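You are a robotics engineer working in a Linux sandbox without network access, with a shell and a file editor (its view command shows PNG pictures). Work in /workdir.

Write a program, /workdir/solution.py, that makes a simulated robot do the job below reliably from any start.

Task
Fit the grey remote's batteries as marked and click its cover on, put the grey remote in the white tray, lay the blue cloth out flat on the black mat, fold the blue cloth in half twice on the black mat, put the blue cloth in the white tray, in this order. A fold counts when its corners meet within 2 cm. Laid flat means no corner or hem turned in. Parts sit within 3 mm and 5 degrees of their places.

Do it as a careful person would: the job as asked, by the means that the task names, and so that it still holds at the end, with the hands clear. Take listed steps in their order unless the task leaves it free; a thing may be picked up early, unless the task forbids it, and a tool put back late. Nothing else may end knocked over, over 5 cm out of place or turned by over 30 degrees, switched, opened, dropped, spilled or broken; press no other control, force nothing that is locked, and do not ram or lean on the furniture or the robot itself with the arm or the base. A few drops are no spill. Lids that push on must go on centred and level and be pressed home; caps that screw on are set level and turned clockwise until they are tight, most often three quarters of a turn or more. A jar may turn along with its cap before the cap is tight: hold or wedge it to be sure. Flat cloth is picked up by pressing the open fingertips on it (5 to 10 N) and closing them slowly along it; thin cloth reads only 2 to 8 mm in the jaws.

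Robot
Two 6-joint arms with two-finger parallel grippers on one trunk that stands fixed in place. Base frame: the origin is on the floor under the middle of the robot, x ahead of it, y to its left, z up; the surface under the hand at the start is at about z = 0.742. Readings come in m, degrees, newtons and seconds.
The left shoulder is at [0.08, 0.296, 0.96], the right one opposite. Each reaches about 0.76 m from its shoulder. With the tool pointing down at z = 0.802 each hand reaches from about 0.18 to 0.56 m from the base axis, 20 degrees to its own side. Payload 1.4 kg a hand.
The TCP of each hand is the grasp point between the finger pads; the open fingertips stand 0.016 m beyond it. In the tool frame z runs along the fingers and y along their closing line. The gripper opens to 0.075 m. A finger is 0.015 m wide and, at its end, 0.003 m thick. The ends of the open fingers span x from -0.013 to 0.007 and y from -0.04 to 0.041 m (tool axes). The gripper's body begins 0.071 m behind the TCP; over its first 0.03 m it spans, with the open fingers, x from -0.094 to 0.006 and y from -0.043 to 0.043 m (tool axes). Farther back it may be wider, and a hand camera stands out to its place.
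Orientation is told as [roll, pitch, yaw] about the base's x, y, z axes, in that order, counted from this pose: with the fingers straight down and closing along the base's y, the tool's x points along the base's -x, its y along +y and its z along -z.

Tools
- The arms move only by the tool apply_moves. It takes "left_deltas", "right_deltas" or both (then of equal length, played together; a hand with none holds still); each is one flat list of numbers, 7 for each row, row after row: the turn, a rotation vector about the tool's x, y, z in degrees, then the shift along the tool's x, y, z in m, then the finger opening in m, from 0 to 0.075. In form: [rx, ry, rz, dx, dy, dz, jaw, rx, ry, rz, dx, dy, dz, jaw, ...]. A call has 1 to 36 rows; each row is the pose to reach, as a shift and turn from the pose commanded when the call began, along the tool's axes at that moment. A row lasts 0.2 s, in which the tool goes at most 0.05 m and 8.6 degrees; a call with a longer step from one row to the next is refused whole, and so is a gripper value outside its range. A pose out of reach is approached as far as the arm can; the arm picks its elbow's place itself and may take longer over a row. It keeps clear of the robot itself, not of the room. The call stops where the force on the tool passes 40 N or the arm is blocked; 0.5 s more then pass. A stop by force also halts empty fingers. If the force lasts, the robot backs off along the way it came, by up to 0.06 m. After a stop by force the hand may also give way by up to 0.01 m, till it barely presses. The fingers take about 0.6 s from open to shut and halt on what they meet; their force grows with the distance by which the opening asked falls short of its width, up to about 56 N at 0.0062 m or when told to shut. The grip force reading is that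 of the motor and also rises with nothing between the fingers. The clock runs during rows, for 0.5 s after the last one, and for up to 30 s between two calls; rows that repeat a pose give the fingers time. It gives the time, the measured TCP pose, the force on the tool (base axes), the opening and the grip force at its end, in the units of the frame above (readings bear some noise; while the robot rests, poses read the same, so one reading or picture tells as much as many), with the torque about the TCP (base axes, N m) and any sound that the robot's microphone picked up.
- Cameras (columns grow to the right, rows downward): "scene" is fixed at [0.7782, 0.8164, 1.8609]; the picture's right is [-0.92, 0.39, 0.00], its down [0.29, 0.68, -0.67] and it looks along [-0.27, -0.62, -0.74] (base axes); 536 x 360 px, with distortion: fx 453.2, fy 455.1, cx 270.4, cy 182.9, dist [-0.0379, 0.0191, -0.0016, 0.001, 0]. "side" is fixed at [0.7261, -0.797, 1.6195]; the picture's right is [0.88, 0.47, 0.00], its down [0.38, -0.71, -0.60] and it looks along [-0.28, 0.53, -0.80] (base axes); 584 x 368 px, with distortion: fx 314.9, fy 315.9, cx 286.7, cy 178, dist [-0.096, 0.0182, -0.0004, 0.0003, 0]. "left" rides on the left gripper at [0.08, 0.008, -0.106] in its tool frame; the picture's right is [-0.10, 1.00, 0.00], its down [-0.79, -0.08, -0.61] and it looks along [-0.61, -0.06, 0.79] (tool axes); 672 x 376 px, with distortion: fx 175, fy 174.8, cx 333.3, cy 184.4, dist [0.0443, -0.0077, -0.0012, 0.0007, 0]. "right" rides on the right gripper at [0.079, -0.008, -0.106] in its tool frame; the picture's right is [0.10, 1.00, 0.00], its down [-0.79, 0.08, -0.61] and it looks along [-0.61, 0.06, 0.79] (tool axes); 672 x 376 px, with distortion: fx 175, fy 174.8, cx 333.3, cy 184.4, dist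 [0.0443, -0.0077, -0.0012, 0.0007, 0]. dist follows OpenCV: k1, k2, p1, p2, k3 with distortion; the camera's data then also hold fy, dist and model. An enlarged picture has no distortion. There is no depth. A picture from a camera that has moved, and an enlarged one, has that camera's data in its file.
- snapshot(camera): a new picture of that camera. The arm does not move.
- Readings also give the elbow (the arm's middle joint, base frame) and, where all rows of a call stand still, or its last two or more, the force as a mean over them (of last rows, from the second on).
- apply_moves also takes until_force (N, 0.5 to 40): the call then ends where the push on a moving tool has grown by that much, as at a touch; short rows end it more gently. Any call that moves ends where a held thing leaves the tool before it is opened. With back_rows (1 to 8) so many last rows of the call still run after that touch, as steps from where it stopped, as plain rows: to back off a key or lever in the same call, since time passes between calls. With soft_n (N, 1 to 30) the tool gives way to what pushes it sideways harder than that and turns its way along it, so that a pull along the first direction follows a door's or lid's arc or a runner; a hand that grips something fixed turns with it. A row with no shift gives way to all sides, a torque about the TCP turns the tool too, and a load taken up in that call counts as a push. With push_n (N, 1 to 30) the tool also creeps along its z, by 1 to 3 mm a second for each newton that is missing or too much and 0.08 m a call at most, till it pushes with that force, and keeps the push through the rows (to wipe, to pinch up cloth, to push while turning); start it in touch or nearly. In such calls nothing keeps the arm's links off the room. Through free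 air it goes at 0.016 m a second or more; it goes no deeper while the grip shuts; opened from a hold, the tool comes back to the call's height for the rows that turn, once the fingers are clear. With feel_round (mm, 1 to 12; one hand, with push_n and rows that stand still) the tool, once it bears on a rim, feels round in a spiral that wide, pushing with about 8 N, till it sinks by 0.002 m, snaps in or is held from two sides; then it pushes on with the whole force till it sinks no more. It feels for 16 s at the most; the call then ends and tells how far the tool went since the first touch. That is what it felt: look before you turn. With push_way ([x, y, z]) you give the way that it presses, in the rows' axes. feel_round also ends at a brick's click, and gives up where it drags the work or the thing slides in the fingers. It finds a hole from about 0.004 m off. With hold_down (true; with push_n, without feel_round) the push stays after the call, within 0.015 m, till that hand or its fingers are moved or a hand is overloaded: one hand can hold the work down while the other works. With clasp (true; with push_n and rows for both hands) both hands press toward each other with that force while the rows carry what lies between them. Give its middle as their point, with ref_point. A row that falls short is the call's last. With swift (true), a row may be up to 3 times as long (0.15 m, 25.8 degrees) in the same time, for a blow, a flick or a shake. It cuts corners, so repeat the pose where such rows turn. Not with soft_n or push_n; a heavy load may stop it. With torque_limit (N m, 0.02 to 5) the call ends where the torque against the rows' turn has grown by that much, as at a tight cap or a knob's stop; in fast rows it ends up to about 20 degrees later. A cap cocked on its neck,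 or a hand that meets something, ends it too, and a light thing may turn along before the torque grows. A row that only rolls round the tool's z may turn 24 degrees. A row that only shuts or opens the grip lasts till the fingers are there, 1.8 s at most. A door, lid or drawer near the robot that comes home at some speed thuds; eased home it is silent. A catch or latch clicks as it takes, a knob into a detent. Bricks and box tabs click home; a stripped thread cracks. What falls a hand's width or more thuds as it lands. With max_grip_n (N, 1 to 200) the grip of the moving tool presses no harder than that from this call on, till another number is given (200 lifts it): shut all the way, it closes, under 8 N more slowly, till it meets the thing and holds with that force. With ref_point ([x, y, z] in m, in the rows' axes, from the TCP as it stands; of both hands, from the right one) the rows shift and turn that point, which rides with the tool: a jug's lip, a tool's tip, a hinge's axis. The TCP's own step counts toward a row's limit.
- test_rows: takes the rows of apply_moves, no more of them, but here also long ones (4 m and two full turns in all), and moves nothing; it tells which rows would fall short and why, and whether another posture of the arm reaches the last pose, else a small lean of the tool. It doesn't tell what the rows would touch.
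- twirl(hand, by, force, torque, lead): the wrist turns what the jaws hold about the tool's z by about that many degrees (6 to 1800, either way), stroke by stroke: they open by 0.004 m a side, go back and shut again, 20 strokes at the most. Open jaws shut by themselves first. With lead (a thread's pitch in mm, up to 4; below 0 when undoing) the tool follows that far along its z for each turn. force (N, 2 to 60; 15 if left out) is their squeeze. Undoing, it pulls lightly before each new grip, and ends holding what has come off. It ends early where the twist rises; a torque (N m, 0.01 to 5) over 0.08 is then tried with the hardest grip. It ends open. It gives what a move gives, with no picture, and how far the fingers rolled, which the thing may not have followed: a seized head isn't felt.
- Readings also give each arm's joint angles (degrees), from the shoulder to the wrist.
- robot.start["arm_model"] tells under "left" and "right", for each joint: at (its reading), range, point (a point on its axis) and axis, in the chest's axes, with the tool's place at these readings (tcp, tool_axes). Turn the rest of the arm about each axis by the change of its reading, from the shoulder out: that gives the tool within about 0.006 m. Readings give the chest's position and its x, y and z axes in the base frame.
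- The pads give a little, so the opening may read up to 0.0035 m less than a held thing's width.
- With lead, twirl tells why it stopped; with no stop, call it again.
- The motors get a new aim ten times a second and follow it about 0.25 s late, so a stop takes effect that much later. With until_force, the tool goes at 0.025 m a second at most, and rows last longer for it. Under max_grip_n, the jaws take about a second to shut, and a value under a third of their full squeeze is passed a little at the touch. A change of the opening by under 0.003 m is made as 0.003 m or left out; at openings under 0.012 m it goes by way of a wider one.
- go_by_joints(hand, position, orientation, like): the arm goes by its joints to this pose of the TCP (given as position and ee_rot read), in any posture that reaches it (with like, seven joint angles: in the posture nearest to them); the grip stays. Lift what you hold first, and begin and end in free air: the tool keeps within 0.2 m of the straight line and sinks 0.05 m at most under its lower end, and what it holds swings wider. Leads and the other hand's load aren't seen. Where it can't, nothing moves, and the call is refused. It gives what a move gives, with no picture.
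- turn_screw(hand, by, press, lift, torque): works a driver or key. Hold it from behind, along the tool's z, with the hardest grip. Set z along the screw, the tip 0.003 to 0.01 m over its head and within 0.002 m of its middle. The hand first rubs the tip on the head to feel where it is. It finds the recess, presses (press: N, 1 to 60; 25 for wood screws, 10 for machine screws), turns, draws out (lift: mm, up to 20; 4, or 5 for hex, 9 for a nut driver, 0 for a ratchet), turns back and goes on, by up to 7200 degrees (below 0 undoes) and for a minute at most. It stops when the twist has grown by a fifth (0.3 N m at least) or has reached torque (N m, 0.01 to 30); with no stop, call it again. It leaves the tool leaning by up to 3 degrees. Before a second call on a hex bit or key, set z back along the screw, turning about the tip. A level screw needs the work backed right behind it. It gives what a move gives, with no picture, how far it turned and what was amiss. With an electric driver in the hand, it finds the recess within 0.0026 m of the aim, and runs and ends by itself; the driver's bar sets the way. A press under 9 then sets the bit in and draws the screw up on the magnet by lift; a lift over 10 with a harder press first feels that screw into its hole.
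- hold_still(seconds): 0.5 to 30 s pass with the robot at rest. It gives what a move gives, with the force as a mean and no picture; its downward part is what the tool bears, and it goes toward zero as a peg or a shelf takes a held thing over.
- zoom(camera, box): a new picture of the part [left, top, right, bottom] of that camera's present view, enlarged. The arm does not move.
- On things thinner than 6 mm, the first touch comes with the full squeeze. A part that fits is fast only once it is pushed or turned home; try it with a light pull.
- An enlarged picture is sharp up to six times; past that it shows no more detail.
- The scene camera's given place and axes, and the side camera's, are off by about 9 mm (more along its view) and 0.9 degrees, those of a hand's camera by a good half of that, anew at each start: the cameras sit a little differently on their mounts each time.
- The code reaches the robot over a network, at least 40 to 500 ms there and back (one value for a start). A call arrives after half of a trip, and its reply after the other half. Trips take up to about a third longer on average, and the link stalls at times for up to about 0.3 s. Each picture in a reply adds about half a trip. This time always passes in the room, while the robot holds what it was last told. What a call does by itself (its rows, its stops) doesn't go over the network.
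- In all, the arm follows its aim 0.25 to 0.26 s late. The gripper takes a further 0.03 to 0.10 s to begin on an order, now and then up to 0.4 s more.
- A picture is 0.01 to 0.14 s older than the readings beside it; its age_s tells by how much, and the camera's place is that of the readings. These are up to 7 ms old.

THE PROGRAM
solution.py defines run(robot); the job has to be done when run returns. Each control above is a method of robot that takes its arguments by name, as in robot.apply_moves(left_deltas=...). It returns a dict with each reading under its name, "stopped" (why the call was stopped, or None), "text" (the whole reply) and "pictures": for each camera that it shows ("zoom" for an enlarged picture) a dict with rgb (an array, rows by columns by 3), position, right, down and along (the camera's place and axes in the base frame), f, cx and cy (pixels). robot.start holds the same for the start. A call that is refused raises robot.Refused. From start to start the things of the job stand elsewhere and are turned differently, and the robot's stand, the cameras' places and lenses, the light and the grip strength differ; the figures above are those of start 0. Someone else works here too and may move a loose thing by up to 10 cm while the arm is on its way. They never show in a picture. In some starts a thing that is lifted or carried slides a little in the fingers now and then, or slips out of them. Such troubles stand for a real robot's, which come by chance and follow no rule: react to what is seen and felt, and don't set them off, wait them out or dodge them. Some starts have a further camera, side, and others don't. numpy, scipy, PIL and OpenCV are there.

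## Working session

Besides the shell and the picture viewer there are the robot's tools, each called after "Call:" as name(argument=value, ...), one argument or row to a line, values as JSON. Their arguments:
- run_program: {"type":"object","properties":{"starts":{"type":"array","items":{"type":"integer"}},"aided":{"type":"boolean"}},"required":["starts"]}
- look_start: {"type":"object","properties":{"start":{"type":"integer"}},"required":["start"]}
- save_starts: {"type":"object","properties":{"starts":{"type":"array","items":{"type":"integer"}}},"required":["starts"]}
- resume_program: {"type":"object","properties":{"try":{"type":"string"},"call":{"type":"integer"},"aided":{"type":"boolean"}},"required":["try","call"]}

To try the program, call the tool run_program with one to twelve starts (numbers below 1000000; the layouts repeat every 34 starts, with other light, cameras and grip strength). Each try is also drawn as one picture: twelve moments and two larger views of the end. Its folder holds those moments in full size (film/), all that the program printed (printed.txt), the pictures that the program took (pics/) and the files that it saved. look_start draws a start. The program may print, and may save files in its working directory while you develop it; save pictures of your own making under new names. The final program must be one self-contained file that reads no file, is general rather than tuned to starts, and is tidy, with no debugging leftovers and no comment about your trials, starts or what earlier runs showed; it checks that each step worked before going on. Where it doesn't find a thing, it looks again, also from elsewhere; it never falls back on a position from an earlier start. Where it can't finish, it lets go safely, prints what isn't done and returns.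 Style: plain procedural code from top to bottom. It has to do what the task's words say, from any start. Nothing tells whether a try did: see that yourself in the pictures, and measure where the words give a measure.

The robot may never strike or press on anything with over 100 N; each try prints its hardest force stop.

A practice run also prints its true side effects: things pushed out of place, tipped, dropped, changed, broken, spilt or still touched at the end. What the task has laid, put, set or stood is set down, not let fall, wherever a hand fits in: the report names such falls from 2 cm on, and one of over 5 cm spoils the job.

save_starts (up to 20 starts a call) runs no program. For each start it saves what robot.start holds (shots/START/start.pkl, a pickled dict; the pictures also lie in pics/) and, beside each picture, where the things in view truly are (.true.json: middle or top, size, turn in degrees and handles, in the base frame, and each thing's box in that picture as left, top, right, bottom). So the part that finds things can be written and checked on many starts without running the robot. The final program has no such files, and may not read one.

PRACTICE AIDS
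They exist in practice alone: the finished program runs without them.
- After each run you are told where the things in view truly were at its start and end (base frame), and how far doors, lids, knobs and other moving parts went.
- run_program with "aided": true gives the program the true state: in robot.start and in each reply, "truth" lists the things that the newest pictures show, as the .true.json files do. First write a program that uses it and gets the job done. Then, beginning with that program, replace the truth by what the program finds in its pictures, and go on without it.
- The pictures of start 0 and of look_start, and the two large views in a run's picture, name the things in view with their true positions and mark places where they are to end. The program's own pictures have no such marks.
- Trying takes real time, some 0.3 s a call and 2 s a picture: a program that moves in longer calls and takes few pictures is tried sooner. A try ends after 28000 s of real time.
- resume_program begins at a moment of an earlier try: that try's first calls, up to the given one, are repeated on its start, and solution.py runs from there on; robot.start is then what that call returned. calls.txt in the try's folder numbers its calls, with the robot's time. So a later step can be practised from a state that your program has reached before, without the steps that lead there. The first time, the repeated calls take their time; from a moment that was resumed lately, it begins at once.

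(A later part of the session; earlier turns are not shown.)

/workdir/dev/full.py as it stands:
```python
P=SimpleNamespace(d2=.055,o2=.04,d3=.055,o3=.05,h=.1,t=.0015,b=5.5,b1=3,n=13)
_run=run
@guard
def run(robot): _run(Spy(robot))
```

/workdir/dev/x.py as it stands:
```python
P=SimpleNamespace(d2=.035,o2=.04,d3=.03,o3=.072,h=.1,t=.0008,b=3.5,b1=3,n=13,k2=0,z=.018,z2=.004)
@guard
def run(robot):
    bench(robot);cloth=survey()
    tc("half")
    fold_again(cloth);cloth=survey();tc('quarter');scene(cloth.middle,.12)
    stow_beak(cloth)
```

View /workdir/view/a.png

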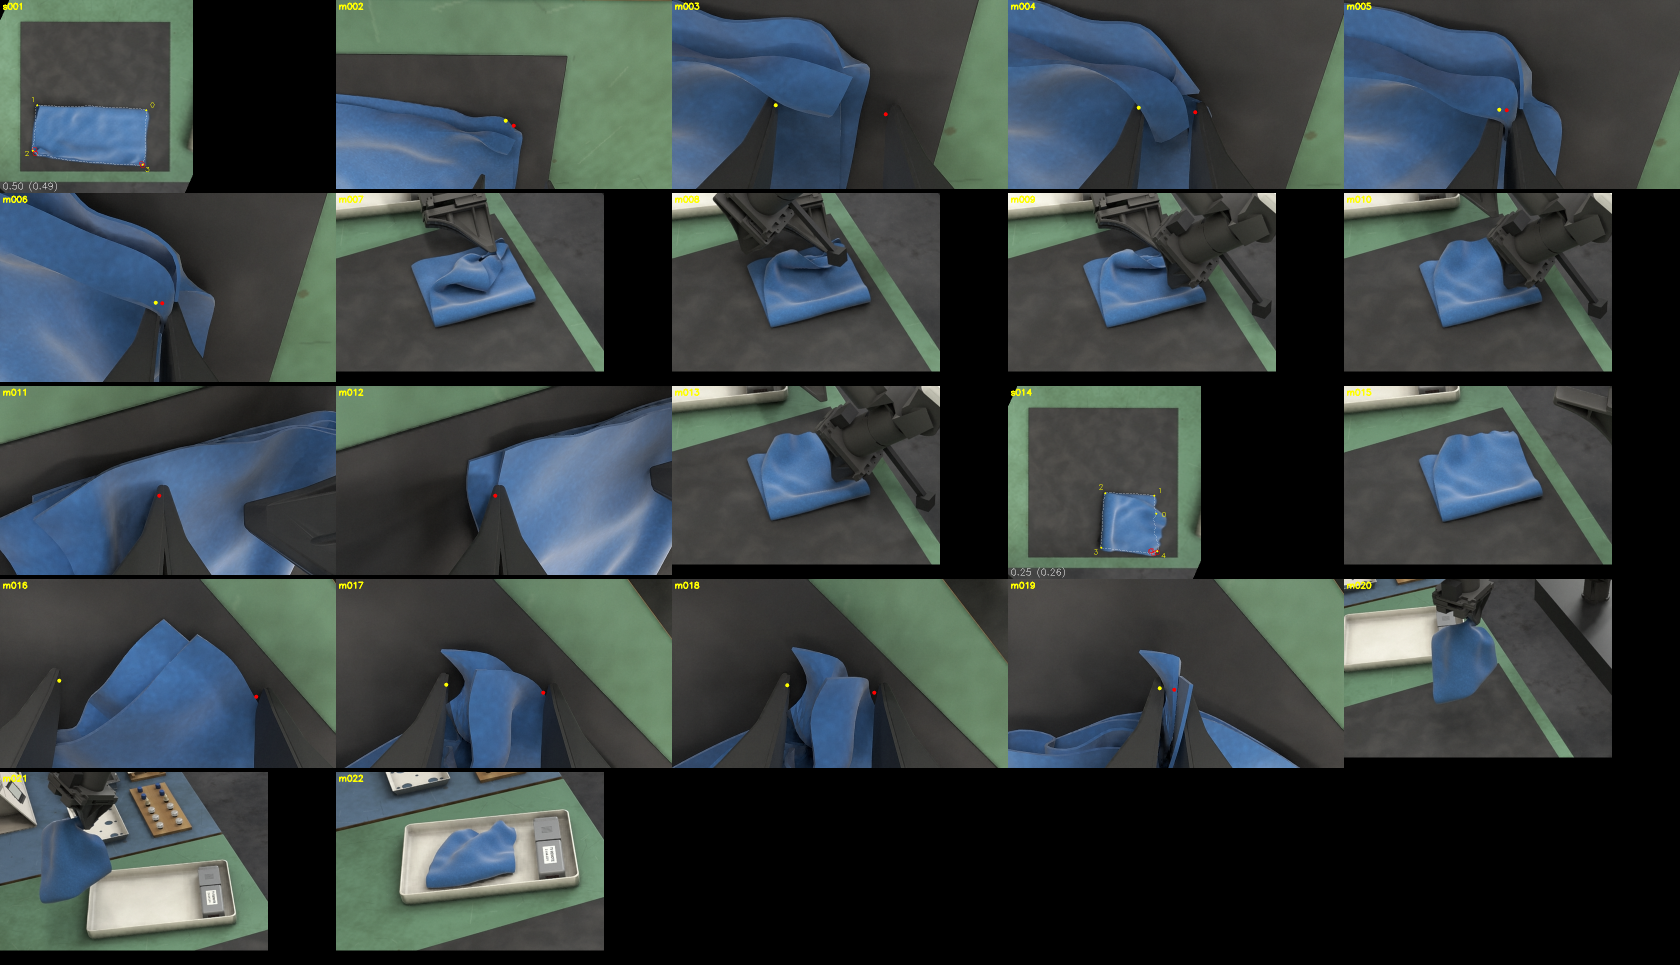

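```bash
cd /workdir; wc -l src/*.py dev/x1.py dev/x.py dev/dbg.py dev/full.py; cat src/10_arm.py src/20_motion.py
```

```text
   246 src/10_arm.py
   240 src/20_motion.py
   307 src/30_camera.py
   235 src/40_parts.py
   492 src/50_remote.py
   132 src/60_see.py
   220 src/70_hold.py
   159 src/75_spread.py
    79 src/80_cloth.py
    38 src/90_run.py
    79 dev/x1.py
     7 dev/x.py
   112 dev/dbg.py
     4 dev/full.py
  2350 total
"""Fit the remote's batteries and cover, then spread, fold and stow the cloth.

Poses are 4 x 4 matrices in the base frame, lengths are metres and angles degrees.
"""
from itertools import permutations, product
from types import SimpleNamespace

import cv2
import numpy as np
from scipy.ndimage import map_coordinates
from scipy.optimize import least_squares
from scipy.spatial.transform import Rotation

HANDS = ("left", "right")
SIDE = {"left": 1, "right": -1}
OTHER = {"left": "right", "right": "left"}
X, Y, Z = np.eye(3)

MAT_Z = 0.742
TABLE_Z = 0.740
MAT_SIZE = 0.42
TIP = 0.016  # the fingertips stand this far beyond the TCP
OPEN = 0.075

S = SimpleNamespace()  # what is known about the robot and the room during one run


class Failed(Exception):
    """A step cannot be done as planned."""


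# ---------------------------------------------------------------- geometry

def unit(v):
    return np.asarray(v, float) / (np.linalg.norm(v, axis=-1, keepdims=True) + 1e-12)


def wrap(angle, period=360):
    return (angle + period / 2) % period - period / 2


def heading(v):
    return np.degrees(np.arctan2(v[1], v[0]))


def way(angle):
    return np.array([np.cos(np.radians(angle)), np.sin(np.radians(angle)), 0.0])


def at_height(point, z):
    return np.array([point[0], point[1], z])


def shift(*offset):
    pose = np.eye(4)
    pose[:3, 3] = np.ravel(offset)
    return pose


def turn(axis, angle):
    """Rotation about the x (0), y (1) or z (2) axis."""
    c, s = np.cos(np.radians(angle)), np.sin(np.radians(angle))
    i, j = (axis + 1) % 3, (axis + 2) % 3
    pose = np.eye(4)
    pose[i, i], pose[i, j], pose[j, i], pose[j, j] = c, -s, s, c
    return pose


def twist(vector):
    pose = np.eye(4)
    pose[:3, :3] = cv2.Rodrigues(np.radians(np.asarray(vector, float)))[0]
    return pose


def twist_of(pose):
    return Rotation.from_matrix(pose[:3, :3]).as_rotvec(degrees=True)


def nudge(step):
    """Pose from three shifts in mm and a rotation vector in degrees."""
    return shift(np.asarray(step[:3]) / 1000) @ twist(step[3:6])


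def inv(pose):
    return np.linalg.inv(pose)


def carry(pose, points):
    return np.asarray(points) @ pose[:3, :3].T + pose[:3, 3]


def place(pose):
    return pose[:3, 3].copy()


def yaw_of(pose):
    return heading(pose[:3, 0])


def moved_to(pose, point):
    return shift(point - place(pose)) @ pose


def between(a, b, part):
    turned = a @ twist(twist_of(inv(a) @ b) * part)
    return moved_to(turned, place(a) + (place(b) - place(a)) * part)


def tool(point, yaw=0.0, lean=0.0, towards=None):
    """Tool pose with the fingers down, their tips swung by `lean` in the direction `towards`."""
    axis = np.cross(way(yaw if towards is None else towards), Z)
    return shift(point) @ twist(axis * lean) @ turn(2, yaw) @ turn(1, 180)


def by_tips(pose):
    """The TCP pose that puts the fingertips where `pose` is."""
    return pose @ shift(0, 0, -TIP)


# ---------------------------------------------------------------- kinematics

SHOULDER = {hand: np.array([0.06, 0.3 * SIDE[hand], 0.96]) for hand in HANDS}
UPPER_ARM, FOREARM, WRIST, HAND = 0.264, (-0.06, 0.245), 0.074, np.array([0.044, 0, 0.1663])
PLATFORM = np.array([[-0.1, -0.44, 0.805], [0.165, 0.44, 0.86]])  # the slab that carries the arms
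JOINT_LOW = np.array([-148, -88, 27, -88, 2, -118.0])
JOINT_HIGH = np.array([173, 118, 175, 88, 178, 118.0])
LINK_MASS = (1.2, 0.9, 0.45, 0.4, 0.7)
FLEX = np.array([0, 0.04, 0, 0.33, 0.85, 0.15])  # degrees per N m of load
PLAY = np.array([0.14, 0.03, 0.02, 0.04, 0.07, 0.05])  # backlash between motor and link
STIFFNESS = np.array([80, 80, 80, 10, 10, 10.0])  # N m per radian
FRICTION = np.array([[-0.3, -0.75, -0.9, -0.6, -0.45, -0.5], [0.3, 0.22, 0.45, 0.6, 0.45, 0.5]])  # degrees of lag, down and up
LOAD_FRICTION = np.array([0, 0.11, 0, 0, 0, 0])  # and more per N m of load


def chain(hand, q):
    """Tool pose, and each joint's point and axis, at the joint angles q."""
    side = SIDE[hand]
    a = shift(SHOULDER[hand]) @ turn(2, -side * q[0])
    b = a @ shift(0.02, 0, 0) @ turn(1, q[1])
    c = b @ shift(0, 0, UPPER_ARM) @ turn(1, q[2])
    d = c @ shift(FOREARM[0], 0, FOREARM[1]) @ turn(1, q[3])
    e = d @ shift(0, 0, WRIST) @ turn(0, -side * q[4])
    pose = e @ turn(1, q[5]) @ turn(0, side * 90) @ shift(HAND)
    points = np.array([link[:3, 3] for link in (a, b, c, d, e, e)])
    axes = np.array([-side * Z, b[:3, 1], b[:3, 1], b[:3, 1], -side * d[:3, 0], e[:3, 1]])
    return pose, points, axes


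def forward(hand, q):
    return chain(hand, q)[0]


def inverse(hand, pose):
    """Joint angles for a tool pose, NaN where it is too far away."""
    side = SIDE[hand]
    wrist = carry(pose, -HAND) - SHOULDER[hand]
    azimuth = heading(wrist)
    local = turn(2, -azimuth) @ pose
    pitch = np.arctan2(local[0, 2], local[2, 2]) % (2 * np.pi)
    q5 = np.degrees(np.arccos(np.clip(-side * local[1, 2], -1, 1)))
    x = np.hypot(wrist[0], wrist[1]) - 0.02 - WRIST * np.sin(pitch)
    z = wrist[2] - WRIST * np.cos(pitch)
    lower = np.hypot(*FOREARM)
    cosine = (x * x + z * z - UPPER_ARM ** 2 - lower ** 2) / (2 * UPPER_ARM * lower)
    if abs(cosine) > 1:
        return np.full(6, np.nan)
    bend = np.arccos(cosine)
    q2 = np.degrees(np.arctan2(x, z) - np.arctan2(lower * np.sin(bend), UPPER_ARM + lower * cosine))
    q3 = np.degrees(bend + np.arctan2(-FOREARM[0], FOREARM[1]))
    pitch = np.degrees(pitch)
    rest = (turn(1, pitch) @ turn(0, -side * q5)).T @ local @ turn(0, -side * 90)
    return np.array([-side * azimuth, q2, q3, pitch - q2 - q3, q5, np.degrees(np.arctan2(rest[0, 2], rest[0, 0]))])


def weight_torque(hand, q):
    pose, points, axes = chain(hand, q)
    centres = [(points[1] + points[2]) / 2, (points[2] + points[3]) / 2, (points[3] + points[4]) / 2,
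               points[4] + 0.015 * pose[:3, 2], points[4] + pose[:3, :3] @ [0.005, 0, 0.07]]
    torque = np.zeros(6)
    for link, (centre, mass) in enumerate(zip(centres, LINK_MASS)):
        arm = centre - points[:link + 2]
        torque[:link + 2] += 9.81 * mass * (axes[:link + 2, 1] * arm[:, 0] - axes[:link + 2, 0] * arm[:, 1])
    return torque


def friction(hand, q, rising):
    """By how much each joint's command must lead it, while its angle is rising or falling."""
    more = LOAD_FRICTION * np.abs(weight_torque(hand, q))
    return np.where(rising, FRICTION[1] + more, FRICTION[0] - more)


def footing(hand, errors):
    """How the arm's mount is truly displaced. errors: 6 joint offsets, 6 of the mount, 6 of the camera."""
    return shift(SHOULDER[hand]) @ nudge(errors[6:12]) @ shift(-SHOULDER[hand])


def true_pose(hand, q, errors=None):
    errors = S.errors[hand] if errors is None else errors
    return footing(hand, errors) @ forward(hand, q + errors[:6] + FLEX * weight_torque(hand, q))


def joints_for(hand, pose):
    """The joint readings at which the tool truly stands at `pose`."""
    errors = S.errors[hand]
    q = inverse(hand, inv(footing(hand, errors)) @ pose)
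    return q - errors[:6] - FLEX * weight_torque(hand, q)


def room(hand, pose):
    """Degrees left to the nearest joint limit at a pose; negative if it is out of reach."""
    q = joints_for(hand, pose)
    return -99.0 if np.isnan(q).any() else float(min((q - JOINT_LOW).min(), (JOINT_HIGH - q).min()))


def box_corners(xs, ys, zs):
    return np.array([(x, y, z) for x in xs for y in ys for z in zs], float)


def balls(hand, q):
    """The hand and the links of an arm as balls: rows of centre and radius."""
    pose, points, _ = chain(hand, q)
    body = np.vstack([np.insert(box_corners((-0.078, -0.015), (-0.027, 0.027), (-0.081, -0.125)), 3, 0.021, 1),
                      np.insert(box_corners((-0.052, 0), (-0.024, 0.024), [-0.032]), 3, 0.014, 1),
                      [(0.09, 0, -0.125, 0.02), (0.05, 0, -0.135, 0.014), (-0.044, 0, -0.166, 0.045)]])
    joints = np.vstack([points[0] - 0.08 * Z, points[1:5]])
    links = np.vstack([np.linspace(a, b, count) for a, b, count in zip(joints, joints[1:], (3, 7, 7, 2))])
    return np.column_stack([carry(pose, body[:, :3]), body[:, 3]]), np.insert(links, 3, 0.04, 1)


def apart(a, b):
    return (np.linalg.norm(a[:, None, :3] - b[:, :3], axis=2) - a[:, 3:] - b[:, 3]).min()


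def clearance(hand, pose):
    """How far the hand at a pose stays from the robot's platform, its own arm's foot and the table."""
    q, gaps = joints_for(hand, pose), []
    for body, links in (balls(hand, q), balls(hand, q + S.errors[hand][:6])):
        platform = np.linalg.norm(body[:, :3] - np.clip(body[:, :3], *PLATFORM), axis=1) - body[:, 3]
        gaps += [platform.min(), apart(body, links[:10]), (body[:, 2] - body[:, 3]).min() - MAT_Z]
    return min(gaps)


def reachable(hand, pose, margin=4):
    return bool(room(hand, pose) > margin and clearance(hand, pose) > 0.006)


# ---------------------------------------------------------------- motion

def read_pose(hand):
    pose = shift(S.reading[hand + "_position"])
    pose[:3, :3] = Rotation.from_euler("xyz", S.reading[hand + "_ee_rot"], degrees=True).as_matrix()
    return pose @ turn(1, 180)


def note_joints(hand, pose):
    """Keep the motor angles, and the link angles that trail them by the backlash."""
    q = inverse(hand, pose)
    S.motor[hand] = np.delete(S.reading[hand + "_joint angles"], 2) if np.isnan(q).any() or q[2] < 22 else q
    S.link[hand] = np.clip(S.link.get(hand, S.motor[hand]), S.motor[hand] - PLAY, S.motor[hand] + PLAY)


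def listen(reply):
    S.heard += [line for line in reply["text"].lower().splitlines() if line.startswith("heard")]
    return reply


def note(reply):
    S.reading = listen(reply)
    for hand in HANDS:
        note_joints(hand, read_pose(hand))
    return reply


def now(hand):
    return true_pose(hand, S.link[hand])


def aim(hand):
    return true_pose(hand, S.goal[hand])


def gap(hand):
    return S.reading[hand + "_finger_gap"]


def rest(seconds):
    note(S.robot.hold_still(seconds=seconds))


def line(hand, poses, step=0.03):
    """Joint angles along straight lines from the present aim through the poses."""
    path, start = [], aim(hand)
    for pose in poses:
        count = int(np.ceil(max(np.linalg.norm(place(pose) - place(start)) / step,
                                np.linalg.norm(twist_of(inv(start) @ pose)) / 7, 1e-6)))
        path += [between(start, pose, k / count) for k in range(1, count + 1)]
        start = pose
    return track(hand, path)


def track(hand, poses):
    if min(room(hand, pose) for pose in poses) < 1:
        raise Failed(f"the {hand} hand cannot reach {np.round(place(poses[-1]), 3)}")
    return [joints_for(hand, pose) for pose in poses]


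def with_friction(hand, path):
    """Commands that lead each joint by its friction, on the side to which it is going."""
    commands, last = [], S.link[hand]
    lead = np.clip(S.command[hand] - last, friction(hand, last, False), friction(hand, last, True))
    for q in path:
        going = np.abs(q - last) > 0.06
        lead = np.where(going, friction(hand, q, q > last), lead)
        last = np.where(going, q, last)
        commands.append(np.clip(last + lead, JOINT_LOW, JOINT_HIGH - 0.5))
    return commands


def play(commands, jaws=None, **options):
    """Send rows of joint commands, for one hand or both; False if the call was stopped."""
    if any(np.isnan(rows).any() for rows in commands.values()):
        raise Failed("a pose is out of reach")
    count = max(len(rows) for rows in commands.values())
    rows = {hand: [] for hand in commands}
    last = {hand: S.command[hand] for hand in commands}
    for k in range(count):
        goal = {hand: path[min(k, len(path) - 1)] for hand, path in commands.items()}
        steps = [inv(forward(hand, last[hand])) @ forward(hand, goal[hand]) for hand in commands]
        parts = int(max(max(np.linalg.norm(place(s)) / 0.045, np.linalg.norm(twist_of(s)) / 8) for s in steps)) + 1
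        for hand in commands:
            jaw = (jaws or {}).get(hand, S.jaw[hand])
            jaw = jaw[min(k, len(jaw) - 1)] if np.ndim(jaw) else jaw
            rows[hand] += [(last[hand] + (goal[hand] - last[hand]) * n / parts, jaw) for n in range(1, parts + 1)]
        last = goal
    for first in range(0, len(rows[hand]), 36):
        deltas = {}
        for hand in commands:
            back = inv(forward(hand, S.command[hand]))
            steps = [(back @ forward(hand, q), jaw) for q, jaw in rows[hand][first:first + 36]]
            deltas[hand + "_deltas"] = [float(v) for step, jaw in steps for v in (*twist_of(step), *place(step), jaw)]
        reply = note(S.robot.apply_moves(**deltas, **options))
        short = bool(reply["stopped"]) or "short" in reply["text"]
        for hand in commands:
            S.command[hand], S.jaw[hand] = rows[hand][first:first + 36][-1]
            if short or "push_n" in options:
                S.command[hand], S.goal[hand] = S.motor[hand].copy(), S.link[hand].copy()
                S.unsure.add(hand)
        if short:
            return False
    return True


def follow(paths, jaws=None, pause=0, **options):
    """Move along joint paths, then stand for `pause` rows."""
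    commands = {hand: with_friction(hand, path) for hand, path in paths.items()}
    for hand, path in paths.items():
        S.goal[hand] = path[-1]
    return play({hand: rows + rows[-1:] * pause for hand, rows in commands.items()}, jaws, **options)


def go(hand, *poses, jaw=None, step=0.03, pause=0, **options):
    return follow({hand: line(hand, poses, step)}, None if jaw is None else {hand: jaw}, pause, **options)


def grip(hand, jaw, pause=0, **options):
    return play({hand: [S.command[hand]] * (1 + pause)}, {hand: jaw}, **options)


def bearing(hand, q, force):
    """The joint commands under which the soft arm, standing at q, presses its fingertips on with `force`."""
    pose, points, axes = chain(hand, q)
    give = np.degrees(np.cross(axes, carry(pose, [0, 0, TIP]) - points) @ force / STIFFNESS)
    return q + give + friction(hand, q, give > 0) * np.minimum(np.abs(give), 1) * [1, 1, 1, 0, 0, 0]


def resync(hand):
    """After a stop or a push the commanded pose is not known; in free air, set it anew."""
    if hand in S.unsure:
        pose = forward(hand, S.command[hand])
        angles = Rotation.from_matrix((pose @ turn(1, 180))[:3, :3]).as_euler("xyz", degrees=True)
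        try:
            note(S.robot.go_by_joints(hand=hand, position=place(pose).tolist(), orientation=angles.tolist()))
            S.unsure.discard(hand)
        except S.robot.Refused:
            pass


def swing(hand, *poses, step=0.04):
    """Joint angles from the present aim through the poses, evenly in every joint."""
    path = [S.goal[hand]]
    for end in track(hand, poses):
        far = np.linalg.norm(place(forward(hand, end)) - place(forward(hand, path[-1])))
        path += list(np.linspace(path[-1], end, int(max(far / step, np.abs(end - path[-1]).max() / 7.5)) + 2)[1:])
    return path[1:]


def together(paths):
    """Joint paths drawn out to the same length."""
    count = max(len(path) for path in paths.values())
    parts = np.arange(1, count + 1) / count
    return {hand: list(np.column_stack([np.interp(parts * len(path), range(len(path) + 1), angles) for angles in np.transpose([S.goal[hand], *path])]))
            for hand, path in paths.items()}


def travel(hand, pose, jaw=None, pause=0):
    """Swing to a pose through free air."""
    resync(hand)
    if not follow({hand: swing(hand, pose)}, None if jaw is None else {hand: jaw}, pause):
        raise Failed(f"the {hand} arm was stopped on its way")


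def glide(hand, pose, jaw=None, pause=0, **options):
    """Like travel, but with the tool on a straight line, bent outward where the robot itself is in the way."""
    resync(hand)
    path, start = swing(hand, pose), place(aim(hand))
    for k, q in enumerate(path[:-1]):
        station = moved_to(true_pose(hand, q), start + (place(pose) - start) * (k + 1) / len(path))
        options_here = (shift(out, 0, out / 3) @ station for out in np.arange(0, 0.09, 0.015))
        path[k] = next((joints_for(hand, option) for option in options_here if reachable(hand, option, 1)), q)
    if not follow({hand: path}, None if jaw is None else {hand: jaw}, pause, **options):
        raise Failed(f"the {hand} hand was stopped on its way")


def fingertips(hand):
    return carry(aim(hand), [0, 0, TIP])


def rise(hand, height, jaw=None):
    """Lift the fingertips to at least this height, giving way toward the shoulder at the end of the reach."""
    start = aim(hand)
    up = max(height - fingertips(hand)[2], 0)
    inward = unit(at_height(SHOULDER[hand] - place(start), 0))
    for back in np.arange(0, 0.12, 0.01):
        pose = shift(up * Z + back * inward) @ start
        if room(hand, pose) > 1.5:
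            return go(hand, pose, jaw=jaw, step=0.025) if up else True
    return False


def press(hand, force):
    """Push down with this force where the fingertips now stand; 0 eases the push off."""
    S.goal[hand] = S.link[hand].copy()
    start, end = S.command[hand], bearing(hand, S.link[hand], -force * Z)
    return play({hand: [start + (end - start) * part for part in (0.25, 0.5, 0.75, 1, 1)]})


def settle(hand, pose, within=0.001, tries=6, height=0.0028):
    """Edge the tool to a nearby pose. The heavy joints move in jerks, so the wrist takes out the last millimetres."""
    for _ in range(tries):
        q, off = S.link[hand], place(pose) - place(now(hand))
        turned = twist_of(pose @ inv(now(hand)))
        if np.hypot(*off[:2]) < within and abs(off[2]) < height and np.linalg.norm(turned) < 1.5:
            return True
        if np.hypot(*off[:2]) > 0.004 or abs(off[2]) > height or np.linalg.norm(turned[:2]) > 1.5:
            step = track(hand, [pose])[0] - q
            step[np.abs(step) < [0.1, 0.25, 0.25, 0.15, 0.15, 0.3]] = 0
        else:
            tcp, points, axes = chain(hand, q)
            effect = np.column_stack([np.cross(axes, place(tcp) - points)[:, :2], axes[:, 2] * 0.03])[3:]
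            step = np.r_[0, 0, 0, np.degrees(np.linalg.solve(effect.T, [*off[:2], np.radians(turned[2]) * 0.03]))]
            step[np.abs(step) < [0, 0, 0, 0.08, 0.08, 0.3]] = 0
        sign, lag = np.sign(step), S.command[hand] - q
        lead = sign * np.maximum(sign * lag, 0.7 * np.abs(friction(hand, q, step > 0)))
        S.goal[hand] = q + step
        if not play({hand: [np.where(sign, q + 0.9 * step + lead, S.command[hand])] * 2}):
            return False
    return False


def begin(robot):
    S.__dict__.clear()
    S.robot, S.heard, S.unsure = robot, [], set(HANDS)
    S.motor, S.link, S.lens, S.mount, S.fixed, S.tint = {}, {}, {}, {}, {}, {}
    S.errors = {hand: ERROR_MEAN.copy() for hand in HANDS}
    note(robot.start)
    S.jaw = {hand: min(gap(hand), OPEN) for hand in HANDS}
    S.goal = {hand: S.link[hand].copy() for hand in HANDS}
    S.command = {hand: S.motor[hand].copy() for hand in HANDS}
    for name, picture in robot.start["pictures"].items():
        S.lens[name], S.tint[name] = lens_of(picture), np.ones(3, np.float32)
        if name in HANDS:
            S.mount[name] = inv(read_pose(name)) @ given_pose(picture)
        else:
            S.fixed[name] = given_pose(picture)
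```

```bash
cd /workdir; cat src/60_see.py src/70_hold.py
```

```text
# ---------------------------------------------------------------- seeing the cloth

CLOTH = 0.31  # the length of its sides
BLUE = 0.075  # from this share of blue on, a pixel shows the cloth


def square(middle, half):
    return at_height(middle, MAT_Z) + box_corners((-half, half), (-half, half), [0])


def blue_maps(views, grid):
    return np.array([sample(shades(view, 0.6).blue, project(view, grid)) for view in views])


def footprint(views):
    """The largest patch of the table that every camera which sees it shows as blue; None if there is none."""
    grid = np.dstack([TABLE, np.full(TABLE.shape[:2], MAT_Z + 0.002)])
    maps = blue_maps(views, grid)
    blue = ~(maps < BLUE).any(0) & (maps > BLUE).any(0) & S.table
    count, labels, stats, _ = cv2.connectedComponentsWithStats(blue.astype(np.uint8))
    if count < 2 or stats[1:, 4].max() * CELL ** 2 < 0.04 * CLOTH ** 2:
        return None
    mask = labels == 1 + stats[1:, 4].argmax()
    contour = max(cv2.findContours(mask.astype(np.uint8), cv2.RETR_EXTERNAL, cv2.CHAIN_APPROX_NONE)[0], key=len)[::-1, 0]
    rim = grid[contour[:, 1], contour[:, 0]]
    rim = (np.roll(rim, 1, 0) + 2 * rim + np.roll(rim, -1, 0)) / 4
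    length = np.r_[0, np.cumsum(np.linalg.norm(np.roll(rim, -1, 0) - rim, axis=1))]
    rim = np.column_stack([np.interp(np.arange(0, length[-1], CELL), length[:-1], rim[:, k], period=length[-1]) for k in range(3)])
    depth = cv2.distanceTransform(mask.astype(np.uint8), cv2.DIST_L2, 3)
    return SimpleNamespace(points=grid[mask], core=grid[depth > 0.6 * depth.max()], middle=grid[mask].mean(0), rim=rim,
                           corners=corners_of(rim), area=mask.sum() * CELL ** 2 / CLOTH ** 2)


def corners_of(rim):
    """The places where an outline juts out, counter-clockwise: their tip, inward way, angle and bluntness."""
    ahead, behind = unit(np.roll(rim, -10, 0) - rim), unit(np.roll(rim, 10, 0) - rim)
    bend = 180 - np.degrees(np.arctan2(np.cross(ahead, behind)[:, 2], (ahead * behind).sum(1))) % 360
    bend += np.linspace(0, 1e-6, len(bend))
    corners = []
    for k in np.flatnonzero(bend > 25):
        if bend[k] == np.take(bend, range(k - 10, k + 11), mode="wrap").max():
            near, far = (np.take(rim, [k + n, k - n], 0, mode="wrap") for n in (4, 18))
            sides = unit(far - near)
            along = np.linalg.lstsq(np.column_stack([sides[0], -sides[1]]), near[1] - near[0], rcond=None)[0]
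            corners.append(SimpleNamespace(tip=rim[k], inward=unit((far - rim[k]).sum(0)), blunt=np.linalg.norm(near[0] + along[0] * sides[0] - rim[k]),
                                           angle=np.degrees(np.arccos(np.clip(sides[0] @ sides[1], -1, 1)))))
    return corners


def stand_back():
    """Lift both hands to where their cameras overlook the mat."""
    paths, apart_way = {}, unit(at_height(place(aim("left")) - place(aim("right")), 0))
    for hand in HANDS:
        resync(hand)
        clear = reaching(hand, shift(0.03 * SIDE[hand] * apart_way + max(0.86 - fingertips(hand)[2], 0) * Z) @ aim(hand))
        point = at_height(place(S.mat) + [-0.17, 0.21 * SIDE[hand], 0], 1.03)
        point = np.clip(point, [0.28, -0.38, 0], [0.34, 0.3, 2])
        overlook = leaning(hand, point, 0.7 * heading(place(S.mat) - point), 12 * unit(at_height(place(S.mat) - point, 0)))
        paths[hand] = swing(hand, *[clear] * reachable(hand, clear, 1), overlook)
    if not follow(paths, {hand: OPEN for hand in HANDS}, pause=2):
        raise Failed("an arm was stopped on its way")


def survey():
    """The cloth's footprint, if it lies on the mat or close to it."""
    stand_back()
    views = [look_closely(name, square(place(S.mat), 0.25)) for name in S.lens]
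    cloth = footprint(views)
    draw_survey(cloth, views)
    return cloth if cloth and np.abs(carry(inv(S.mat), cloth.middle)[:2]).max() < 0.2 else None


def find_heap():
    """Find the cloth anywhere on the table, looking from more and more places."""
    for hand in HANDS:
        for pose in [None] + vantage_poses(hand):
            if pose is not None:
                park(OTHER[hand])
                travel(hand, pose, pause=2)
            views = [look(name) for name in S.lens]
            cloth = footprint(views)
            draw_survey(cloth, views)
            if cloth and cloth.area > 0.1:
                return cloth
    raise Failed("the blue cloth was not found")


def blue_near(hand, guess, reach):
    """The points within reach of `guess` where the hand's camera shows the cloth."""
    steps = np.arange(-reach, reach, 0.001)
    grid = at_height(guess, MAT_Z + 0.002) + box_corners(steps, steps, [0])
    grid = grid[np.linalg.norm((grid - guess)[:, :2], axis=1) < reach]
    view = look_closely(hand, square(guess, reach)); LAST[:] = [view]
    return grid[blue_maps([view], grid)[0] > 0.11]


def tip_of(points, guess, inward):
    """The point near `guess` that juts out farthest against the way `inward`."""
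    if len(points) < 50:
        raise Failed("the cloth is not where it was")
    return points[np.argsort(points @ inward + 0.1 * np.linalg.norm(points - guess, axis=1))[:5]].mean(0)


def four_corners(cloth):
    """The corners of the rectangle about the cloth, counter-clockwise from the near left one, and its own tips nearest to them."""
    box = np.insert(cv2.boxPoints(cv2.minAreaRect(cloth.rim[:, :2].astype(np.float32))), 2, cloth.middle[2], 1)
    angles = [(heading(point - cloth.middle) - 90) % 360 for point in box]
    box = box[np.argsort(angles)]
    return box, np.array([cloth.rim[np.linalg.norm(cloth.rim - point, axis=1).argmin()] for point in box])


def is_rectangle(cloth, long, short, slack):
    """Whether the cloth lies on the mat as a rectangle with about these sides."""
    box, tips = four_corners(cloth)
    sides = np.linalg.norm(tips - np.roll(tips, 1, 0), axis=1)
    sides = np.roll(sides, int(sides[1] + sides[3] > sides[0] + sides[2]))
    fill = cloth.area * CLOTH ** 2 / cv2.contourArea(tips[:, :2].astype(np.float32))
    DBG('  rect', np.round(sides * 1000), 'fill %.2f' % fill, 'box', np.round(np.linalg.norm(box - tips, axis=1) * 1000))
    on_mat = np.abs(carry(inv(S.mat), cloth.rim)[:, :2]).max() < MAT_SIZE / 2
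    return on_mat and np.abs(sides - [long, short] * 2).max() < slack and abs(fill - 1) < slack / short + 0.02


def is_folded(cloth, times):
    """Whether the cloth lies on the mat, flat or folded in half once or twice."""
    if cloth is None or abs(cloth.area * 2 ** times - 1) > 0.2:
        return False
    if times:
        return is_rectangle(cloth, CLOTH / times, CLOTH / 2, 0.025)
    sharp = [corner for corner in cloth.corners if abs(corner.angle - 90) < 14 and corner.blunt < 0.007]
    return is_rectangle(cloth, CLOTH, CLOTH, 0.018) and len(sharp) == 4


# ---------------------------------------------------------------- handling the cloth

OUTSIDE = 0.009  # to scoop up a hem, one fingertip comes down this far outside it and the other on the cloth
LAYER = 0.0015  # the height that each further layer adds under a fingertip
LENGTH = 0.285  # the cloth hangs this far down from two hands that hold its hem


def tips_of(pose):
    return carry(pose, [0, 0, TIP])


def swung(pose, tilt):
    """A pose turned about its fingertips, so that they point along `tilt` by as many degrees more as it is long."""
    return shift(tips_of(pose)) @ twist(np.cross(tilt, Z)) @ shift(-tips_of(pose)) @ pose


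def reaching(hand, pose, margin=2):
    """A pose swung outward as far as the arm's reach demands."""
    out = unit(at_height(tips_of(pose) - SHOULDER[hand], 0))
    enough = next((lean for lean in range(0, 121, 8) if room(hand, swung(pose, lean * out)) > margin), 0)
    options = (swung(pose, lean * out) for lean in range(max(enough - 7, 0), enough + 1))
    return next((option for option in options if room(hand, option) > margin), pose)


def leaning(hand, point, yaw, tilt=np.zeros(3)):
    """The pose with the fingertips at a point, as near to this yaw and tilt as the arm can."""
    azimuth = heading(point - SHOULDER[hand])
    return reaching(hand, swung(by_tips(tool(point, azimuth + np.clip(wrap(yaw - azimuth), -100, 100))), tilt), 5)


def arms_apart(poses):
    return apart(*(np.vstack(balls(hand, joints_for(hand, pose))) for hand, pose in poses.items()))


def pinch_pose(hand, point, yaw):
    """The most upright pose of this yaw with both fingertips on the table about a point; None if there is none."""
    if abs(wrap(yaw - heading(point - SHOULDER[hand]))) < 110:
        for lean in sorted(range(-20, 55, 5), key=abs):
            pose = by_tips(tool(at_height(point, MAT_Z) + 0.007 * abs(np.sin(np.radians(lean))) * (Z + way(yaw)), yaw, lean))
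            if reachable(hand, pose, 5):
                return pose
    return None


def scoop_at(corner, yaw, depth=0.031, opening=0.04, layers=1):
    """A way to take a corner: the fingers close along `inward`, on a line that passes `depth` behind its tip."""
    inward = way(yaw + 90) * np.copysign(1, way(yaw + 90) @ corner.inward)
    return SimpleNamespace(tip=corner.tip, behind=corner.inward, yaw=yaw, inward=inward, depth=depth, opening=opening, layers=layers)


def scoop_pose(hand, points, scoop):
    through = scoop.tip + scoop.depth * scoop.behind
    ahead, aside = (points - through) @ scoop.inward, (points - through) @ way(scoop.yaw)
    hem = ahead[(np.abs(aside) < 0.009) & (ahead > -scoop.depth - 0.015)].min(initial=0)
    return pinch_pose(hand, through + (hem - OUTSIDE + scoop.opening / 2) * scoop.inward, scoop.yaw)


def check_holds(done):
    if min(gap(hand) for hand in S.holds) < 0.0008:
        raise Failed("the cloth slipped out of the fingers")
    if not done:
        raise Failed("an arm was stopped while it led the cloth")


def nip(hand, pose, opening, inward=np.zeros(3), layers=1):
    """Press the open fingertips on the table, close them slowly along it and lift what they have caught a little.

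    The finger on the side `inward` pins the layers where it is, and the hand rolls so that the other one stays down
    on the table and takes them all along. Returns where the fingertips met, or None if they are empty."""
    def closed_to(jaw, up=0.0):
        roll = np.degrees(np.arctan(P.t * (layers - 1) / max(jaw + 0.003, 0.012)))
        return reaching(hand, shift(inward * (opening - jaw) / 2 + up * Z) @ swung(pose, roll * inward))

    glide(hand, closed_to(opening, 0.06), opening)
    go(hand, closed_to(opening, 0.012), step=0.012, pause=1)
    settle(hand, closed_to(opening, 0.012), 0.002, 2, 0.004)
    if np.linalg.norm((tips_of(now(hand)) - tips_of(pose))[:2]) > 0.012:
        raise Failed(f"the {hand} hand cannot get at the cloth")
    go(hand, closed_to(opening, -0.003), step=0.005, pause=1); peek(hand)
    press(hand, 8)
    push = bearing(hand, S.link[hand], (P.b if layers > 1 else P.b1) * inward - 8 * Z) - joints_for(hand, closed_to(opening))
    for _ in range(3):
        jaws = [*np.arange(gap(hand) - 0.005, 0.008, -0.005), 0]
        if play({hand: [joints_for(hand, closed_to(jaw)) + push for jaw in jaws]}, {hand: jaws}, max_grip_n=200):
            break
    grip(hand, 0, max_grip_n=45); off = (place(now(hand)) - place(closed_to(0))) * 1000
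    met = tips_of(now(hand))
    press(hand, 0)
    go(hand, closed_to(0, 0.012), step=0.006)
    resync(hand); peek(hand); DBG('  nip', hand, opening, 'gap', gap(hand), 'in %.0f up %.0f' % (off @ inward, off[2]))
    return met if gap(hand) > 0.0008 else None


def above(hand, pose, subject, height=0.075):
    """A pose above a pinch from which the camera also sees the point `subject`."""
    backward = unit(at_height(pose[:3, 0], 0))
    return reaching(hand, shift(height * Z + max((subject - tips_of(pose)) @ backward - 0.012, 0) * backward) @ pose)


def take(hand, cloth, scoop, leeway=0.035):
    """Scoop up a corner, after a close look at where it lies by now. Returns how wide a hem the fingers hold."""
    points = cloth.points
    for _ in range(3):
        pose = scoop_pose(hand, points, scoop)
        if pose is None:
            break
        rise(hand, MAT_Z + 0.07)
        travel(hand, above(hand, pose, scoop.tip), scoop.opening, pause=1)
        points = blue_near(hand, scoop.tip, 0.04 + scoop.depth)
        tip = tip_of(points[np.linalg.norm(points - scoop.tip, axis=1) < 0.05], scoop.tip, scoop.behind); PEEK[0] and mark(LAST[0], [scoop.tip, tip])
        if np.linalg.norm(tip - scoop.tip) > leeway:
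            raise Failed("the cloth has moved")
        scoop.tip = tip
        pose = scoop_pose(hand, points, scoop)
        met = None if pose is None else nip(hand, pose, scoop.opening, scoop.inward, scoop.layers)
        if met is not None:
            S.holds.append(hand); scoop.met = met
            return (met - tips_of(pose)) @ scoop.inward + scoop.opening / 2 - OUTSIDE
        scoop.opening, scoop.depth, leeway = min(scoop.opening + 0.01, OPEN), scoop.depth + 0.004, 0.04
    raise Failed("the cloth could not be pinched")


def station(point, height, facing, span=0.0, roll=0.0):
    """Where the cloth is held up: across the way `facing`, with the hands `span` apart and their tips swung that way by `roll`."""
    return np.r_[at_height(point, MAT_Z + height), facing, span, roll]


def hold_poses(row, hands):
    """The poses of the holding hands at a station. Two hands lean away from each other when they are close."""
    middle, facing, span, roll = row[:3], *row[3:]
    poses = {}
    for hand in hands:
        across = SIDE[hand] * way(facing + 90) * (len(hands) - 1)
        yaw = facing + 90 * SIDE[hand] * (1 if len(hands) == 1 else -1)
        for less in np.arange(roll, -1, -4):
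            poses[hand] = leaning(hand, middle + across * span / 2, yaw, less * way(facing) - across * np.interp(span, (0.12, 0.27), (42, 0)))
            if reachable(hand, poses[hand]):
                break
    return poses


def start_leading(height, least_x=0.0):
    """Bring the holding hands into their carrying attitudes, at a height above where they stand."""
    tips = np.array([fingertips(hand) for hand in HANDS if hand in S.holds])
    facing = heading(tips[0] - tips[-1]) - 90 if len(tips) > 1 else heading(aim(S.holds[0])[:3, 1]) - 90 - 90 * SIDE[S.holds[0]]
    S.station = station(np.maximum(tips.mean(0), [least_x, -1, 0]), height, wrap(facing), 0.95 * np.linalg.norm(tips[0] - tips[-1]))
    done = follow(together({hand: swing(hand, pose, step=0.02) for hand, pose in hold_poses(S.station, S.holds).items()}))
    check_holds(done)


def lead(*stations, step=0.025, pause=0):
    """Lead the held cloth through stations."""
    paths, start = {hand: [] for hand in S.holds}, S.station
    for goal in stations:
        goal = np.r_[goal[:3], start[3] + wrap(goal[3] - start[3]), goal[4:]]
        count = int(np.linalg.norm((goal - start) * [1, 1, 1, 0.004, 1, 0.002]) / step) + 1
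        for row in np.linspace(start, goal, count + 1)[1:]:
            for hand, pose in hold_poses(row, S.holds).items():
                paths[hand] += track(hand, [pose])
        start = goal
    S.station = start
    check_holds(follow(paths, pause=pause))


def measured_span():
    return np.linalg.norm(tips_of(now("left")) - tips_of(now("right")))


def stretch():
    """Draw the hands apart till the cloth holds them back, and return the span at which it is just taut."""
    for span in np.arange(S.station[4] + 0.015, 0.43, 0.018):
        lead(np.r_[S.station[:4], span, 0], pause=1)
        if measured_span() < span - 0.012:
            break
    DBG('   span', round(measured_span(), 3))
    return measured_span() - 0.004


def let_go(backward=1):
    """Open the fingers a little and draw them off, away from the cloth, so that the hem unrolls."""
    back = -backward * way(S.station[3])
    ways = [hold_poses(np.r_[S.station[:3] + far * back + up * Z, S.station[3:5], part * S.station[5]], S.holds)
            for far, up, part in ((0.015, 0.012, 1), (0.02, 0.06, 0.5))]
    hands, S.holds = S.holds, []
    play({hand: [S.command[hand]] * 2 for hand in hands}, {hand: max(gap(hand) + 0.012, 0.016) for hand in hands})
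    follow(together({hand: swing(hand, *(poses[hand] for poses in ways), step=0.012) for hand in hands}))


def give_up_holds():
    """After a mishap: lower what is still held onto the mat, let go and lift the hands clear."""
    S.holds = [hand for hand in S.holds if gap(hand) > 0.0008]
    try:
        height = max([fingertips(hand)[2] - MAT_Z for hand in S.holds], default=0)
        if height > 0.04:
            for hand in set(HANDS) - set(S.holds):
                rise(hand, 0.9)
                park(hand)
            start_leading(height)
            lead(station(work_middle(), height, *S.station[3:5]), station(work_middle(), 0.03, *S.station[3:5]))
    except Failed as trouble:
        print(trouble)
    S.holds = []
    play({hand: [S.command[hand]] * 2 for hand in HANDS}, {hand: 0.04 for hand in HANDS})
    for hand in sorted(HANDS, key=lambda hand: -fingertips(hand)[2]):
        rise(hand, 0.8)


def pat(hand, point, yaw):
    """Press the cloth down with the closed fingertips."""
    pose = pinch_pose(hand, point, yaw)
    if pose is not None:
        rise(hand, MAT_Z + 0.06)
        glide(hand, reaching(hand, shift(0, 0, 0.06) @ pose), 0)
        go(hand, pose, step=0.008, pause=1)
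        press(hand, 14)
        press(hand, 0)
        rise(hand, MAT_Z + 0.06)
        resync(hand)
```

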